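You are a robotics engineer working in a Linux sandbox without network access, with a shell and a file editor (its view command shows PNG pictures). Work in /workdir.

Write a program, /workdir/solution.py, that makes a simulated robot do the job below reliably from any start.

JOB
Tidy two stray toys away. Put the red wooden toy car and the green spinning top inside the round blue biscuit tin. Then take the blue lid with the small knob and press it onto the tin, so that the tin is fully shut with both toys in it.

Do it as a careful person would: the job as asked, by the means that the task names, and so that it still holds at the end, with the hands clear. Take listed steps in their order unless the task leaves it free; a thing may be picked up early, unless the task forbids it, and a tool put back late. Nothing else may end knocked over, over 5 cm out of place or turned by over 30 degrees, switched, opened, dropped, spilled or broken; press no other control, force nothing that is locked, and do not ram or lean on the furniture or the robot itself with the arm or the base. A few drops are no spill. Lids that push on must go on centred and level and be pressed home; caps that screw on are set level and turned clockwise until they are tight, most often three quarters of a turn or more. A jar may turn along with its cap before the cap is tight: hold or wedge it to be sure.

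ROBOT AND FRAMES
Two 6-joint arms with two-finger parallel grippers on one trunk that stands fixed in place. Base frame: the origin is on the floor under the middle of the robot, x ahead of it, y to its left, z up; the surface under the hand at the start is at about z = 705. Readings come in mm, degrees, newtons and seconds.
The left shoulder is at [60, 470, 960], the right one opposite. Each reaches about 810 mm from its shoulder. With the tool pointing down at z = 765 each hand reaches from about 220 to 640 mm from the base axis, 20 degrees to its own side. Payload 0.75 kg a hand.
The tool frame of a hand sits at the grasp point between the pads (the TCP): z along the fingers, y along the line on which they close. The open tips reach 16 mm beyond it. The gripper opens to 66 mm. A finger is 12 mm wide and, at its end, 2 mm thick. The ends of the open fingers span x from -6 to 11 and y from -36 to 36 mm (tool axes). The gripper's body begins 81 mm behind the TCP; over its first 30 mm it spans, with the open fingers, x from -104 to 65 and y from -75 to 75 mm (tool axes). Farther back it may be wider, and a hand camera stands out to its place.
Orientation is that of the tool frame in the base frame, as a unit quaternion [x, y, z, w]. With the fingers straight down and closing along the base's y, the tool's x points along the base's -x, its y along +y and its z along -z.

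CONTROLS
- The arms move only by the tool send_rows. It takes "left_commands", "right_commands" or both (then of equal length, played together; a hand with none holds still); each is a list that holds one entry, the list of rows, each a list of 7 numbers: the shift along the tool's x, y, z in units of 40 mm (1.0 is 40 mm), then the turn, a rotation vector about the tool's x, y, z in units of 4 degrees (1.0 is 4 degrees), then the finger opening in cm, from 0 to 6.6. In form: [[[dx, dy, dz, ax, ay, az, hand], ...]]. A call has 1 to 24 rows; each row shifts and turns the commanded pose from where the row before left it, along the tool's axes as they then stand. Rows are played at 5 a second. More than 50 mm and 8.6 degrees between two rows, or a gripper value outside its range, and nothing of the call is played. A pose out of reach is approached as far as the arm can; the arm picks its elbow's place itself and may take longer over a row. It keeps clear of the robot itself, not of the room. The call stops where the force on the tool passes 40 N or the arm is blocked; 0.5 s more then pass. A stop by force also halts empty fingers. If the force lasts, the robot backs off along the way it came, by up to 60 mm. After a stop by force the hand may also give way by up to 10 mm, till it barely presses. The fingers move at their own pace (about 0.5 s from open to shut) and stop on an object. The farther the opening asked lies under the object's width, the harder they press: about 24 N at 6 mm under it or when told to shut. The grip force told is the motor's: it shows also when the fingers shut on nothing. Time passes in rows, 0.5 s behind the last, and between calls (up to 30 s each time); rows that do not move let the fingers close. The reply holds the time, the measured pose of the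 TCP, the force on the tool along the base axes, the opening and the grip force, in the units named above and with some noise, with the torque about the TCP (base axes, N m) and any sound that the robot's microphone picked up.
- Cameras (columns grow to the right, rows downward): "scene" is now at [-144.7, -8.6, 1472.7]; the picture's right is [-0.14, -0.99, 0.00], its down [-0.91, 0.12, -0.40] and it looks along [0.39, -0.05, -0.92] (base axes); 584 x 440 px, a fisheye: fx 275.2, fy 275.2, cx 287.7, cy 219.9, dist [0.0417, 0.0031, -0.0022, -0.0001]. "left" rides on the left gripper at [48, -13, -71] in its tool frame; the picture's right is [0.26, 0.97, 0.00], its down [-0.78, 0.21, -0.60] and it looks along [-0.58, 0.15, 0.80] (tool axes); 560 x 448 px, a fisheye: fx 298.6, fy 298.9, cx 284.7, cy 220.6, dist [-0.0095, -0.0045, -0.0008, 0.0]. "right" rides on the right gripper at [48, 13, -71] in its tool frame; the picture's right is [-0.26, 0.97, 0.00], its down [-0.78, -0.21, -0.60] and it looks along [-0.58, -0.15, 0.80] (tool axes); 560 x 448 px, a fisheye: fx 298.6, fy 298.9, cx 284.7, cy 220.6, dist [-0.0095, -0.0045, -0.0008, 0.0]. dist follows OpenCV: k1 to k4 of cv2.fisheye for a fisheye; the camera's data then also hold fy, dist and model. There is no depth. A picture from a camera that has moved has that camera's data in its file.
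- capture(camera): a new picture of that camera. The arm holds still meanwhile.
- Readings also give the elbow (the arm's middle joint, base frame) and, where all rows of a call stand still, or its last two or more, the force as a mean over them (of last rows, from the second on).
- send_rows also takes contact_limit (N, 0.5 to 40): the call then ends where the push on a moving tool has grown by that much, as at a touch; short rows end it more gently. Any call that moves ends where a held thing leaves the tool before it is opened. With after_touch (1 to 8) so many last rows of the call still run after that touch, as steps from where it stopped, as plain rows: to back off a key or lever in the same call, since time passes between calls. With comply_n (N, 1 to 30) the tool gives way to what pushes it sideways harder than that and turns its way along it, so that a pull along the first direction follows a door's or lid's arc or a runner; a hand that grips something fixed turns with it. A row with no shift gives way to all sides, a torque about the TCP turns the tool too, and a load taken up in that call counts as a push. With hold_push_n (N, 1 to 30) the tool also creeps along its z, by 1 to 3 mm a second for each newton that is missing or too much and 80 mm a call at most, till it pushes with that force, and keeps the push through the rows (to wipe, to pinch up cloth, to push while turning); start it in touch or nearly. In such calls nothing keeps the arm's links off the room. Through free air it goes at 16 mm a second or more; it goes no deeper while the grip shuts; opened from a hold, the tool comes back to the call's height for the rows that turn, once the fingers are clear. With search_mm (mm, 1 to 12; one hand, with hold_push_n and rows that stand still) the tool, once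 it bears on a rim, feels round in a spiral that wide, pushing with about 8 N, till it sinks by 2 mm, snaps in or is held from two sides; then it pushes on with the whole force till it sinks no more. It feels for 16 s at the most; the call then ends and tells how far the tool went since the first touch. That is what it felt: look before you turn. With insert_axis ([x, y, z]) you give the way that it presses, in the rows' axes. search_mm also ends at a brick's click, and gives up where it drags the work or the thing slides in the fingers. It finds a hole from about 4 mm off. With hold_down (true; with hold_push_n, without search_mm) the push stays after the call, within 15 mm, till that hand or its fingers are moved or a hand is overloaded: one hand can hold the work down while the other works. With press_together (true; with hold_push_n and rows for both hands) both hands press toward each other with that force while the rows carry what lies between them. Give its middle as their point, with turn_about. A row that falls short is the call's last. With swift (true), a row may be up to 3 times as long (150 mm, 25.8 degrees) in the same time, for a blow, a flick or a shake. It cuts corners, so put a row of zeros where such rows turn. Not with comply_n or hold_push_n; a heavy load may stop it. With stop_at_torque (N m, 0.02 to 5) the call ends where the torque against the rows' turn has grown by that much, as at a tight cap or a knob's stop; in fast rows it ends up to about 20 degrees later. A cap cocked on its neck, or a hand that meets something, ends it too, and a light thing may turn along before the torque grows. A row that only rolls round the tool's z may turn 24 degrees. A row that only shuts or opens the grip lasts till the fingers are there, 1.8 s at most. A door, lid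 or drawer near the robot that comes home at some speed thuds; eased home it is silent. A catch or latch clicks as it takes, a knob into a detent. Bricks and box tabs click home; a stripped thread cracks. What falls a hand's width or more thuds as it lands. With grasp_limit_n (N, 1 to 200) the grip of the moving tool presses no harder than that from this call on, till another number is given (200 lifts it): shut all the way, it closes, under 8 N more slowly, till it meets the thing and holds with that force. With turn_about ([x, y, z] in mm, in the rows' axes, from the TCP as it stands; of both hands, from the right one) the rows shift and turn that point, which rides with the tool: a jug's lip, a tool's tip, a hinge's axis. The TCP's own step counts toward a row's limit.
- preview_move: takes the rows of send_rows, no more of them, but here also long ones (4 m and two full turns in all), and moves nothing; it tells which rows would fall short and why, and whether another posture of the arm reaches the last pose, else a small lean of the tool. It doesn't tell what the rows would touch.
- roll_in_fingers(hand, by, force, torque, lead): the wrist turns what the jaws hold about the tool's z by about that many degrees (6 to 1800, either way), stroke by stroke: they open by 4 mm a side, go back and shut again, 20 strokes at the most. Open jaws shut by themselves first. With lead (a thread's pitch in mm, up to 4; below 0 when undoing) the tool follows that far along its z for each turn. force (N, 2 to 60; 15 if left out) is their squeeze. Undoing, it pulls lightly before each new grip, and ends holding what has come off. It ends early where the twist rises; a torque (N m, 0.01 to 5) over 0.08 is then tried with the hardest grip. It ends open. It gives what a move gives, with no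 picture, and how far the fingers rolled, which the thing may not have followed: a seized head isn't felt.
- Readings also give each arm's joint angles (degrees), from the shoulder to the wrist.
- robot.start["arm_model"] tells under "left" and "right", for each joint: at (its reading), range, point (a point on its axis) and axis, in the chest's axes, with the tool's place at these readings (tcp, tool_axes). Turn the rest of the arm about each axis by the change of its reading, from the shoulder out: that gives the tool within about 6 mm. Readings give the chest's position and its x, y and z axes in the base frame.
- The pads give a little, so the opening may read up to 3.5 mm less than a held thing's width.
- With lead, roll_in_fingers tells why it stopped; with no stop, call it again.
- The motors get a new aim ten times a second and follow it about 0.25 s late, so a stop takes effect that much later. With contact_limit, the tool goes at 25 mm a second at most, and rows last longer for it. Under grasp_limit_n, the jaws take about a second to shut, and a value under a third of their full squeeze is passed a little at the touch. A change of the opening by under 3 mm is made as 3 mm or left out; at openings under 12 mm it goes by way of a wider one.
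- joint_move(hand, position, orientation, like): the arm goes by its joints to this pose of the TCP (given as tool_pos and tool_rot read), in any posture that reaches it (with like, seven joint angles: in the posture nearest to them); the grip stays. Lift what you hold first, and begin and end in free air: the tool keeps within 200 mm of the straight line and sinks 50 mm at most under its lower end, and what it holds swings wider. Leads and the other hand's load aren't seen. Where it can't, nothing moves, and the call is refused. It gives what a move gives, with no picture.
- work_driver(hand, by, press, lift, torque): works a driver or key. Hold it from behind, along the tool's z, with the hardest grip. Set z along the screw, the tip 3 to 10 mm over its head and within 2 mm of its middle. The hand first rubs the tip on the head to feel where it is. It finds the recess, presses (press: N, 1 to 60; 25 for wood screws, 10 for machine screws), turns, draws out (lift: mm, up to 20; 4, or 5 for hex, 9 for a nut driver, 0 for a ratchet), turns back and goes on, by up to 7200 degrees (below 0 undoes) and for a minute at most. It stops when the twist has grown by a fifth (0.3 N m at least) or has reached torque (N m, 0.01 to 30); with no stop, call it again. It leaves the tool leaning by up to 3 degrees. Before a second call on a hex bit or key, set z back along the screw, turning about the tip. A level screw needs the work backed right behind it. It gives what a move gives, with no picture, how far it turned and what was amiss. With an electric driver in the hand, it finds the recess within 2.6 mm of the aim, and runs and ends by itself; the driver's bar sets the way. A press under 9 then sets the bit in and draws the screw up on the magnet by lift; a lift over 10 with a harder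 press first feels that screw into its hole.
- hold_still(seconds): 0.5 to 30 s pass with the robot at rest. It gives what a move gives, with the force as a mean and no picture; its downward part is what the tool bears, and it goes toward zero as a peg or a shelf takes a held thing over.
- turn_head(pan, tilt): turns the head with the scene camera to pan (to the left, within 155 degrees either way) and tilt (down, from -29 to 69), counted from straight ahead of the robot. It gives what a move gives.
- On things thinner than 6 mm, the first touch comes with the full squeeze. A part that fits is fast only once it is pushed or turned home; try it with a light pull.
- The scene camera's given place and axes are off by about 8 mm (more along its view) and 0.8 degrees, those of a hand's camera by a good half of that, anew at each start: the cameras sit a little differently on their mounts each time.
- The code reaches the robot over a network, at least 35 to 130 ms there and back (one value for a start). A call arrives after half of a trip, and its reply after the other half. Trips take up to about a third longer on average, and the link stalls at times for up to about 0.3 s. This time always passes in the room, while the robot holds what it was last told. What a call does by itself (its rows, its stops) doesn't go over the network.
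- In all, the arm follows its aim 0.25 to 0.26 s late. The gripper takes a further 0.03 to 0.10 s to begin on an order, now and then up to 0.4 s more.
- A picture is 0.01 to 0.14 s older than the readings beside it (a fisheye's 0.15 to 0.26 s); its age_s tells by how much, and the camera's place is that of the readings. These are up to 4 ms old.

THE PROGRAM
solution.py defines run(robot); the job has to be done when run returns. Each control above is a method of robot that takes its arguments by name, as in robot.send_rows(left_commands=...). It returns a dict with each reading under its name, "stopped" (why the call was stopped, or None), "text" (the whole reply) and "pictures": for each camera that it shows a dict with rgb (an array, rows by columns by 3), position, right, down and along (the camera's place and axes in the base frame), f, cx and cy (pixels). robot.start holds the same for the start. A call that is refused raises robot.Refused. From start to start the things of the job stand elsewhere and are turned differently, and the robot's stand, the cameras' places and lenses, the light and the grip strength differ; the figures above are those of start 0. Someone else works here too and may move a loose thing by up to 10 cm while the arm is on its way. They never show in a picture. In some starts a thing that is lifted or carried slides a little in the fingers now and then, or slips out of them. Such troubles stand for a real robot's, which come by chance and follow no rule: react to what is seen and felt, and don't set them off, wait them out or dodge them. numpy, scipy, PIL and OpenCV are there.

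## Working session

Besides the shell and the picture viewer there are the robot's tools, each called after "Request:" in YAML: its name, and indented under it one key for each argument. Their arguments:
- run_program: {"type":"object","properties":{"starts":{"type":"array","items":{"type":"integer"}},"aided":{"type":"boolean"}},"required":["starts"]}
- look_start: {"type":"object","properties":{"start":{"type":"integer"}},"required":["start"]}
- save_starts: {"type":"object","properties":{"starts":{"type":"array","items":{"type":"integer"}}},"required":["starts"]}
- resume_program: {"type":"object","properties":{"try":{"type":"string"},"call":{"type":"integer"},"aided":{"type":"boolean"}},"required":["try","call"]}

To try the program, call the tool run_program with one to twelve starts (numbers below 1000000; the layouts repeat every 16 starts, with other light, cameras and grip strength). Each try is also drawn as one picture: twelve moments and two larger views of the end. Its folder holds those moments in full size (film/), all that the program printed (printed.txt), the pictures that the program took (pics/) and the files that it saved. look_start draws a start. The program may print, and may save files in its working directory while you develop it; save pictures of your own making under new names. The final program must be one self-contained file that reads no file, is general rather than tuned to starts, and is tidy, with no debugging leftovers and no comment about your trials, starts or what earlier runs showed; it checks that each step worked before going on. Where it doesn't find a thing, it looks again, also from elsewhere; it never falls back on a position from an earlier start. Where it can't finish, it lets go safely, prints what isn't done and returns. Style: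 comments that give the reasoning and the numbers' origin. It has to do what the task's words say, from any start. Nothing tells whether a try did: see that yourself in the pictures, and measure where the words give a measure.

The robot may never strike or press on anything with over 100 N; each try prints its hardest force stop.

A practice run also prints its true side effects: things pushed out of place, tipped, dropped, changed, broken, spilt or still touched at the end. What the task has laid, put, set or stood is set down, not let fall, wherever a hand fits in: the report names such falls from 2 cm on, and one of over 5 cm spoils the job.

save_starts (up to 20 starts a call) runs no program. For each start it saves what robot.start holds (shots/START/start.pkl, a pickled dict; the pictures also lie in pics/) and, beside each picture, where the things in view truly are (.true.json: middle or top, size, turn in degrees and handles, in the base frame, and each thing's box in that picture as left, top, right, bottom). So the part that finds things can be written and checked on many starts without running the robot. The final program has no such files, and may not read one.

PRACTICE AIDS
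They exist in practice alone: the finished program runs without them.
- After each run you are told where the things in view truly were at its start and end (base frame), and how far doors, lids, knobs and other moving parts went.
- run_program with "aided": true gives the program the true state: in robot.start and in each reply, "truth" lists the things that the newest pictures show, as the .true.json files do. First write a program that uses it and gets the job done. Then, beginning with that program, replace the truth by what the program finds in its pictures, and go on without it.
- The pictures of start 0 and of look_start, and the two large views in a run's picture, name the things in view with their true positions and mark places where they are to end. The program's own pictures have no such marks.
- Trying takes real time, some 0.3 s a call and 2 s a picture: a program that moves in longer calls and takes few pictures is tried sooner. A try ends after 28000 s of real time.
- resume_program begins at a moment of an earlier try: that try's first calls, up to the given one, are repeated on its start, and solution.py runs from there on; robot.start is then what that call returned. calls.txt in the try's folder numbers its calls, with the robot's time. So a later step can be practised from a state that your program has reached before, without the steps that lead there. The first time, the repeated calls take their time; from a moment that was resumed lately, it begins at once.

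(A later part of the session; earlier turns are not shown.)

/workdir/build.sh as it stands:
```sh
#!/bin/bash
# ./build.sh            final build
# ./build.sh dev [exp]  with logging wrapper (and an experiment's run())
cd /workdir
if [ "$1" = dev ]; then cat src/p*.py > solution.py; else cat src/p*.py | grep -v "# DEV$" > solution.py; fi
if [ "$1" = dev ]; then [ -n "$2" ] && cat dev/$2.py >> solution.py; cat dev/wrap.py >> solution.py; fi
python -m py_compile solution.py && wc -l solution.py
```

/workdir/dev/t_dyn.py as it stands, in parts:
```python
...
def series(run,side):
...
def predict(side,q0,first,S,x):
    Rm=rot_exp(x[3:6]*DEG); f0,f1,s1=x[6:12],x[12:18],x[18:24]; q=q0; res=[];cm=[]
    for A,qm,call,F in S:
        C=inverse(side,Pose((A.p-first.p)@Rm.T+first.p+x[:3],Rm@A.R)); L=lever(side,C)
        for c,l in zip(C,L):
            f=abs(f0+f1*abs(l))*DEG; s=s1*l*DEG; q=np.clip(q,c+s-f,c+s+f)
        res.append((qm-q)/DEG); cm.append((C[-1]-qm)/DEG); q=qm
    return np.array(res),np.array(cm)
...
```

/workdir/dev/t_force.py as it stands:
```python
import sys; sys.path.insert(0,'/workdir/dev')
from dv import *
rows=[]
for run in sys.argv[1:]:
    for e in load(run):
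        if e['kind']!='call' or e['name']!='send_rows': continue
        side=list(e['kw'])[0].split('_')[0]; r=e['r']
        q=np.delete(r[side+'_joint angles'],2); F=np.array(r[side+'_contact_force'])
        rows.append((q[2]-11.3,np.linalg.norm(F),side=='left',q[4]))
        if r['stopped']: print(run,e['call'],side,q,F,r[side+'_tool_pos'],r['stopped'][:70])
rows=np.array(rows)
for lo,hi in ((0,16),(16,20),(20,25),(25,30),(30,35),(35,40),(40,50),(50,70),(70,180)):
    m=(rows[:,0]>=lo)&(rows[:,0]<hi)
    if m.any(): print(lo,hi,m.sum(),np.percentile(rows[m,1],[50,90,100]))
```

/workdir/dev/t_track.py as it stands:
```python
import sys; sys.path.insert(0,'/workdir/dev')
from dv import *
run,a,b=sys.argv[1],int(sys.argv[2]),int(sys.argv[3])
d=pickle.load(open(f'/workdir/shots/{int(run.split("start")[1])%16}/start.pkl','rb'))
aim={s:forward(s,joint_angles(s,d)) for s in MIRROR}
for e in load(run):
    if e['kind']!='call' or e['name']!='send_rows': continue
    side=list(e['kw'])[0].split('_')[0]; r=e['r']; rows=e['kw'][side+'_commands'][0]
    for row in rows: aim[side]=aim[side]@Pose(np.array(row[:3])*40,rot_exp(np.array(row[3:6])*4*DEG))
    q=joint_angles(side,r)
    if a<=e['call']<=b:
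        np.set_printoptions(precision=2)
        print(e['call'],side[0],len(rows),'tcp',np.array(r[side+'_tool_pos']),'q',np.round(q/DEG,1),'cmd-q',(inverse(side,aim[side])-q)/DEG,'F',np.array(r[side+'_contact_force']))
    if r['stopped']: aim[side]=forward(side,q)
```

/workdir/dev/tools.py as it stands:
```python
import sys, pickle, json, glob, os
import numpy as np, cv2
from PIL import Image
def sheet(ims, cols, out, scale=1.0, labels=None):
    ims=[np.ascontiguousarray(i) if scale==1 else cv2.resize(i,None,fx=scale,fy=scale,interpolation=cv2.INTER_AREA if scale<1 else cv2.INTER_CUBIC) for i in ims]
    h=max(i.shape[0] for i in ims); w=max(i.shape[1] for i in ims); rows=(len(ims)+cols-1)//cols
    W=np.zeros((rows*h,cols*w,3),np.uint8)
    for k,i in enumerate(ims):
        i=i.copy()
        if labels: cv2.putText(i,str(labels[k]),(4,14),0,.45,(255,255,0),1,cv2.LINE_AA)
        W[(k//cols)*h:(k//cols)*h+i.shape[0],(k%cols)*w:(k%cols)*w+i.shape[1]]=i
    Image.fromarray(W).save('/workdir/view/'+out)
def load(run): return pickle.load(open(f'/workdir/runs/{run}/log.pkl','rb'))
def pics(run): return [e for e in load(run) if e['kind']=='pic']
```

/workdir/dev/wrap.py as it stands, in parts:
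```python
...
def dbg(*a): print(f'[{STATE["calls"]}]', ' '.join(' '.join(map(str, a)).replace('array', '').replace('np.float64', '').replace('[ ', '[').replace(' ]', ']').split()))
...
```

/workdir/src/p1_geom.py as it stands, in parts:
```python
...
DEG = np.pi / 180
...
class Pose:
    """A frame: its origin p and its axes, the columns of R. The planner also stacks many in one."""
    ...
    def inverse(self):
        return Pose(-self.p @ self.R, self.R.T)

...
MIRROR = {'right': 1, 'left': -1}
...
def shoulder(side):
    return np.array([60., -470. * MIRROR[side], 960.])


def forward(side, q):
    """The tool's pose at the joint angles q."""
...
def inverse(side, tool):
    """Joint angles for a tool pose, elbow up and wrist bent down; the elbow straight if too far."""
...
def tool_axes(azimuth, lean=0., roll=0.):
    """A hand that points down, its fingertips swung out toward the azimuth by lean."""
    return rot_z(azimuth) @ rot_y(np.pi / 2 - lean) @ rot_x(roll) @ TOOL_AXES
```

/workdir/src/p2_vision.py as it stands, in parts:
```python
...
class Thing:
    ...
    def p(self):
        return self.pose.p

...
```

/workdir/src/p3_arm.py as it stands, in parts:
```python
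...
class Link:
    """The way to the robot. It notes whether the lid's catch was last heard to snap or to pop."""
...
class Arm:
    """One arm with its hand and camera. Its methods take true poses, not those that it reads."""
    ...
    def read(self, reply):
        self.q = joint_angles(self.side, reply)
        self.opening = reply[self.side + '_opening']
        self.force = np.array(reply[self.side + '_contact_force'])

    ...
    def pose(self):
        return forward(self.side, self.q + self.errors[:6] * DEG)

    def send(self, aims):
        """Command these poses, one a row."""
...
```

```bash
cd /workdir && cat > dev/exp9.py <<'EOF'
def run(robot):
    link = Link(robot); arm = Arm(link, 'right'); other = Arm(link, 'left')
    def jm(a, pose):
        r = robot.joint_move(hand=a.side, position=pose.p.tolist(), orientation=Rotation.from_matrix(pose.R).as_quat().tolist())
        a.read(r); a.aim = pose
        dbg('jm', (inverse(a.side, pose) - a.q) / DEG * 10, a.pose.p - pose.p, r['clock'], [k for k in r if 'left' not in k and 'right' not in k])
        return r
    r = robot.preview_move(right_commands=[[[0, 0, 0, 0, 0, 0, 6.6], [-10, 0, 0, 0, 0, 0, 6.6]]]); dbg(r['text'])
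    jm(other, Pose(shoulder('left') + (250, 0, 20), tool_axes(0)))
    r = jm(arm, Pose(shoulder('right') + (250, 0, 20), tool_axes(0)))
    for k in range(2):
        arm.send([arm.aim] * 3); dbg('still', (inverse('right', arm.aim) - arm.q) / DEG * 10)
    OUT = []
    for q0 in ([62, 58, 36, 0, 84, 0], [50, 28, 100, 0, 52, 0]):
        q0 = np.array(q0) * DEG; start = inverse('right', arm.aim)
        arm.send([forward('right', start + (q0 - start) * k / 24) for k in range(1, 25)] + [forward('right', q0)] * 2)
        for j, step in ((1, .8), (2, .6), (0, .25), (4, .4)):
            for n in (-1, -2, -3, -4, -5, -4, -3, -2, -1, 0):
                c = q0 + np.eye(6)[j] * n * step * DEG
                arm.send([forward('right', c)] * 2); OUT.append((j, c / DEG, arm.q / DEG, arm.force))
    _pickle.dump(OUT, open('out.pkl', 'wb'))
EOF
./build.sh dev exp9
```

```text
1547 solution.py
```

Request:
run_program:
  starts: [6]
  aided: true

```text
start 6: the program ran to its end; ended at 103 s after 89 calls; force stops 0; side effects: none; picture: runs/013_start6/film.png
truly, at the start (base frame, mm): toy car middle [345.0, 43.0, 736.0], turned -33.0 degrees; biscuit tin middle [330.0, -130.0, 747.0], turned -90.0 degrees; spinning top middle [500.0, -80.0, 728.0], turned -74.0 degrees; lid middle [400.0, -350.0, 722.0], turned -90.0 degrees; rear wheels of the red toy car middle [315.0, 63.0, 721.0], turned to -0.0 degrees (shut 0.0, open 360.0); green hexagon block middle [608.0, -349.0, 724.0], turned -39.0 degrees; front wheels of the red toy car middle [375.0, 23.0, 721.0], turned to -0.0 degrees (shut 0.0, open 360.0); blue cylinder block middle [608.0, -243.0, 724.0], turned -73.0 degrees; yellow triangle block middle [635.0, -293.0, 724.0], turned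 -56.0 degrees; glockenspiel mallet middle [512.0, -520.0, 713.0], turned -90.0 degrees; rear wheels of the blue toy car middle [360.0, -588.0, 721.0], turned to 0.0 degrees (shut 0.0, open 360.0); toy glockenspiel middle [600.0, -520.0, 718.0], turned -90.0 degrees; red cube block middle [630.0, -190.0, 721.0], turned -90.0 degrees; toy car middle [360.0, -624.0, 736.0], turned -90.0 degrees; blue stacking ring middle [585.0, -120.0, 714.0], turned -90.0 degrees; middle birch drawer middle [381.0, -328.0, 591.0], slid to 0.0 (shut 0.0, open 304.0)
truly, at the end (base frame, mm): toy car middle [258.0, 129.0, 736.0], turned -29.0 degrees; biscuit tin middle [330.0, -130.0, 747.0], turned -90.0 degrees; spinning top middle [500.0, -80.0, 728.0], turned -74.0 degrees; lid middle [400.0, -350.0, 722.0], turned -90.0 degrees; blue stacking ring middle [585.0, -120.0, 714.0], turned -90.0 degrees; front wheels of the red toy car middle [289.0, 111.0, 721.0], turned to -402.8 degrees (shut 0.0, open 360.0); middle birch drawer middle [381.0, -328.0, 591.0], slid to 0.0 (shut 0.0, open 304.0); blue cylinder block middle [608.0, -243.0, 724.0], turned -73.0 degrees; red cube block middle [630.0, -190.0, 721.0], turned -90.0 degrees; rear wheels of the red toy car middle [226.0, 146.0, 721.0], turned to -413.0 degrees (shut 0.0, open 360.0); left birch drawer middle [381.0, 94.0, 591.0], slid to 0.0 (shut 0.0, open 304.0); green hexagon block middle [608.0, -349.0, 724.0], turned -39.0 degrees; green stacking ring middle [665.0, -65.0, 714.0], turned -90.0 degrees; top grey drawer middle [374.0, 536.0, 567.0], slid to 0.0 (shut 0.0, open 296.0); shape sorter lid middle [763.0, -265.0, 794.0], turned to -0.0 degrees (shut 0.0, open 115.0); rear wheels of the blue toy car middle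 [360.0, -588.0, 721.0], turned to 0.0 degrees (shut 0.0, open 360.0)
truly, parts that move: rear wheels of the red toy car turns from 0 (shut) to 360 (open) degrees: -0 at the start, -413 to -0 on the way, -413 at the end; front wheels of the red toy car turns from 0 (shut) to 360 (open) degrees: -0 at the start, -402.8 to -0 on the way, -402.8 at the end; rear wheels of the blue toy car turns from 0 (shut) to 360 (open) degrees: 0 at the start, 0 to 0 on the way, 0 at the end; middle birch drawer slides from 0 (shut) to 304 (open) mm: 0 at the start, 0 to 0 on the way, 0 at the end; shape sorter lid turns from 0 (shut) to 115 (open) degrees: -0 at the start, -0 to -0 on the way, -0 at the end; top grey drawer slides from 0 (shut) to 296 (open) mm: 0 at the start, 0 to 0 on the way, 0 at the end; front wheels of the blue toy car turns from 0 (shut) to 360 (open) degrees: 0 at the start, 0 to 0 on the way, 0 at the end; left birch drawer slides from 0 (shut) to 304 (open) mm: 0 at the start, 0 to 0 on the way, 0 at the end
```

```bash
cd /workdir && cut -c1-900 runs/013_start6/dbg.txt; python - <<'EOF'
import pickle,numpy as np
np.set_printoptions(precision=2,suppress=True,linewidth=200)
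O=pickle.load(open('/workdir/runs/013_start6/out.pkl','rb'))
for k in range(0,80,10):
    j=O[k][0]; print('joint',j,'cmd',np.array([o[1][j] for o in O[k:k+10]])); 
    print('      c-q',np.array([o[1][j]-o[2][j] for o in O[k:k+10]]),'|F|',np.array([round(np.linalg.norm(o[3])) for o in O[k:k+10]]))
    if j in (1,2): i=3-j; print('  other c-q',np.array([o[1][i]-o[2][i] for o in O[k:k+10]]))
EOF
```

```text
[1] right hand would fall short: row 2 (row 2: the arm is stretched; short by 212.0 mm and 0.0 degrees; no clear posture reaches the last pose from here)
[2] jm [-1.1 -13.6 2.7 -0.1 -3.4 -2.] [0.6 -0.5 -4.6] 2.4 ['stopped', 'text', 'clock', 'chest position', 'chest axes', 'head pan, tilt', 'truth', 'pictures']
[3] jm [-3. -14.5 2.2 0. -2.8 -2.] [0.6 1.3 -5.2] 3.7 ['stopped', 'text', 'clock', 'chest position', 'chest axes', 'head pan, tilt', 'truth', 'pictures']
[4] still [-2. -13.7 0.6 -0. -2.3 -2.]
[5] still [-1.9 -13.8 0.5 0.1 -2.4 -2.]
joint 1 cmd [57.2 56.4 55.6 54.8 54.  54.8 55.6 56.4 57.2 58. ]
      c-q [-1.86 -2.64 -3.18 -3.69 -3.19 -2.17 -1.38 -0.59 -0.71 -1.09] |F| [14 30 32  8 36 13 19 10 18 26]
  other c-q [-0.41  0.15  0.1   0.49  0.38 -0.33 -0.33 -0.41 -0.04  0.68]
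joint 2 cmd [35.4 34.8 34.2 33.6 33.  33.6 34.2 34.8 35.4 36. ]
      c-q [ 1.18  0.78  1.07  0.82  0.69  0.55 -0.59 -0.02  0.3  -0.19] |F| [20  3 14  4 25  1 24 18  4  9]
  other c-q [-1.56 -1.56 -1.66 -1.65 -1.66 -1.63 -1.67 -1.65 -1.64 -1.65]
joint 0 cmd [61.75 61.5  61.25 61.   60.75 61.   61.25 61.5  61.75 62.  ]
      c-q [-0.1  -0.04 -0.12 -0.08 -0.13  0.13  0.19  0.2   0.28  0.3 ] |F| [12 22 19 25  4 15  7 17  1 17]
joint 4 cmd [83.6 83.2 82.8 82.4 82.  82.4 82.8 83.2 83.6 84. ]
      c-q [-0.42 -0.82 -0.73 -1.15 -1.24  0.08  0.25  0.47 -0.11  0.  ] |F| [18 23 17 22 22 22  9  1 21 18]
joint 1 cmd [27.2 26.4 25.6 24.8 24.  24.8 25.6 26.4 27.2 28. ]
      c-q [-2.59 -2.48 -2.28 -2.56 -2.37 -1.54 -0.74 -0.34 -0.06 -0.26] |F| [10 13 16  9 16  3  4  5  5  7]
  other c-q [ 0.07  0.04  0.03 -0.02 -0.01 -0.05 -0.05 -0.05 -0.06 -0.06]
joint 2 cmd [ 99.4  98.8  98.2  97.6  97.   97.6  98.2  98.8  99.4 100. ]
      c-q [-0.59 -0.64 -0.72 -0.6  -0.62  0.    0.25  0.24  0.18  0.1 ] |F| [13 14 12 13 12  5  5  5  4  5]
  other c-q [-0.33 -0.34 -0.38 -0.44 -0.52 -0.51 -0.56 -0.56 -0.55 -0.61]
joint 0 cmd [49.75 49.5  49.25 49.   48.75 49.   49.25 49.5  49.75 50.  ]
      c-q [ 0.14  0.11 -0.03 -0.08 -0.01  0.23  0.25  0.36  0.3   0.39] |F| [5 4 3 5 4 4 5 5 5 7]
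joint 4 cmd [51.6 51.2 50.8 50.4 50.  50.4 50.8 51.2 51.6 52. ]
      c-q [-0.14 -0.54 -0.17 -0.56 -0.22 -0.02  0.3   0.    0.4   0.17] |F| [ 5  6  4  6  3  5  4 10  5  7]
```

```bash
cd /workdir
cat > /tmp/a.py <<'EOF'
import sys; sys.path.insert(0,'/workdir/dev')
from t_dyn import *
rows=[]
for run in ('012_start6','012_start1','012_start5','012_start4','010_start0'):
    for side in MIRROR:
        q0,first,S,d=series(run,side); S=S[:120]
        if len(S)<25: continue
        x0=np.r_[0,0,7,.5*MIRROR[side],-.9,0,.17,.8,.2,.1,.15,.15,0,.45,.2,0,.2,0,0,1.85,.3,0,0,0]
        o=least_squares(lambda x:np.r_[predict(side,q0,first,S,x)[0].ravel(),np.r_[[.01]*6,[1]*18]*(x-x0)],x0,loss='soft_l1',f_scale=.2,max_nfev=12)
        r,cm=predict(side,q0,first,S,o.x); print(run,side,o.x[6:12],o.x[[13,14,16]],o.x[[19,20,22]])
        for (A,q,call,F),d in zip(S,r):
            if abs(F[2])<11: rows.append((q[2]/DEG-11.3,np.linalg.norm(forward(side,q).p-forward(side,q-d*DEG).p)))
rows=np.array(rows)
for lo,hi in ((0,20),(20,25),(25,30),(30,35),(35,40),(40,50),(50,70),(70,180)):
    m=(rows[:,0]>=lo)&(rows[:,0]<hi)
    if m.any(): print(lo,hi,m.sum(),np.percentile(rows[m,1],[50,90,100]))
EOF
python /tmp/a.py; python - <<'EOF'
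import pickle
d=pickle.load(open('/workdir/shots/0/start.pkl','rb'))
print([(j.get('range')) for j in d['arm_model']['right']['joints']] if 'joints' in d['arm_model']['right'] else d['arm_model']['right'])
EOF
```

```text
012_start6 right [0.18 0.8  0.15 0.1  0.15 0.18] [0.48 0.2  0.28] [1.76 0.39 0.63]
012_start1 right [0.23 0.85 0.17 0.09 0.22 0.2 ] [0.39 0.2  0.15] [ 1.81  0.32 -0.23]
012_start1 left [ 0.15  0.75  0.18 -0.05  0.1   0.19] [0.45 0.18 0.44] [2.04 0.32 0.05]
012_start5 right [0.16 0.72 0.31 0.18 0.2  0.17] [0.64 0.23 0.29] [1.76 0.41 0.32]
012_start5 left [0.14 0.85 0.23 0.07 0.19 0.11] [0.55 0.22 0.24] [2.02 0.24 0.26]
012_start4 right [0.23 0.78 0.21 0.13 0.25 0.21] [0.53 0.24 0.07] [1.97 0.32 0.02]
010_start0 right [0.12 0.66 0.12 0.07 0.27 0.08] [ 0.76  0.2  -0.07] [1.78 0.37 0.08]
010_start0 left [0.15 0.83 0.27 0.17 0.19 0.16] [0.36 0.19 0.09] [1.93 0.45 0.1 ]
0 20 20 [ 2.32  5.56 10.22]
20 25 22 [2.03 5.21 8.15]
25 30 71 [1.7  4.75 8.05]
30 35 50 [1.46 4.02 7.68]
35 40 45 [1.32 2.68 4.75]
40 50 22 [1.24 1.89 4.9 ]
50 70 34 [1.39 2.93 3.69]
70 180 244 [1.49 2.75 4.86]
{'at': [16.6, 10.45, 0.0, 86.46, -0.14, 83.54, 16.45], 'range': [[-175.0, 175.0], [-104.0, 70.0], [0.0, 0.0], [2.0, 178.0], [-175.0, 175.0], [-105.0, 126.0], [-175.0, 175.0]], 'point': [[60.0, -470.0, -48.1], [60.0, -470.0, 0.0], [60.0, -470.0, 0.0], [168.3, -437.7, 284.2], [358.6, -381.0, 260.1], [453.7, -352.7, 248.1], [453.0, -353.1, 143.4]], 'axis': [[0.0, 0.0, 1.0], [-0.2856, 0.9583, 0.0], [0.0, 0.0, 0.0], [-0.2856, 0.9583, 0.0], [0.9514, 0.2835, -0.1204], [-0.2859, 0.9583, -0.0025], [-0.0069, -0.0046, -1.0]], 'slides': [False, False, False, False, False, False, False], 'tcp': [452.4, -353.6, 48.4], 'tool_axes': [[-1.0, -0.0021, 0.0061], [-0.0021, 1.0, -0.0046], [-0.0061, -0.0046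, -1.0]]}
```

```bash
cd /workdir && cat > /tmp/b.py <<'EOF'
import sys; sys.path.insert(0,'/workdir/dev')
from dv import *
ims=[];lab=[]
for run,calls in (('012_start5',(71,74)),('012_start6',(60,68,73,83,93,217)),('012_start1',(86,))):
  for e in pics(run):
    if e['call'] in calls: ims.append(e['pic']['rgb']); lab.append(f"{run[9:]} {e['call']}")
sheet(ims,3,'a.png',.85,labels=lab)
EOF
python /tmp/b.py
```

```text
(no output)
```

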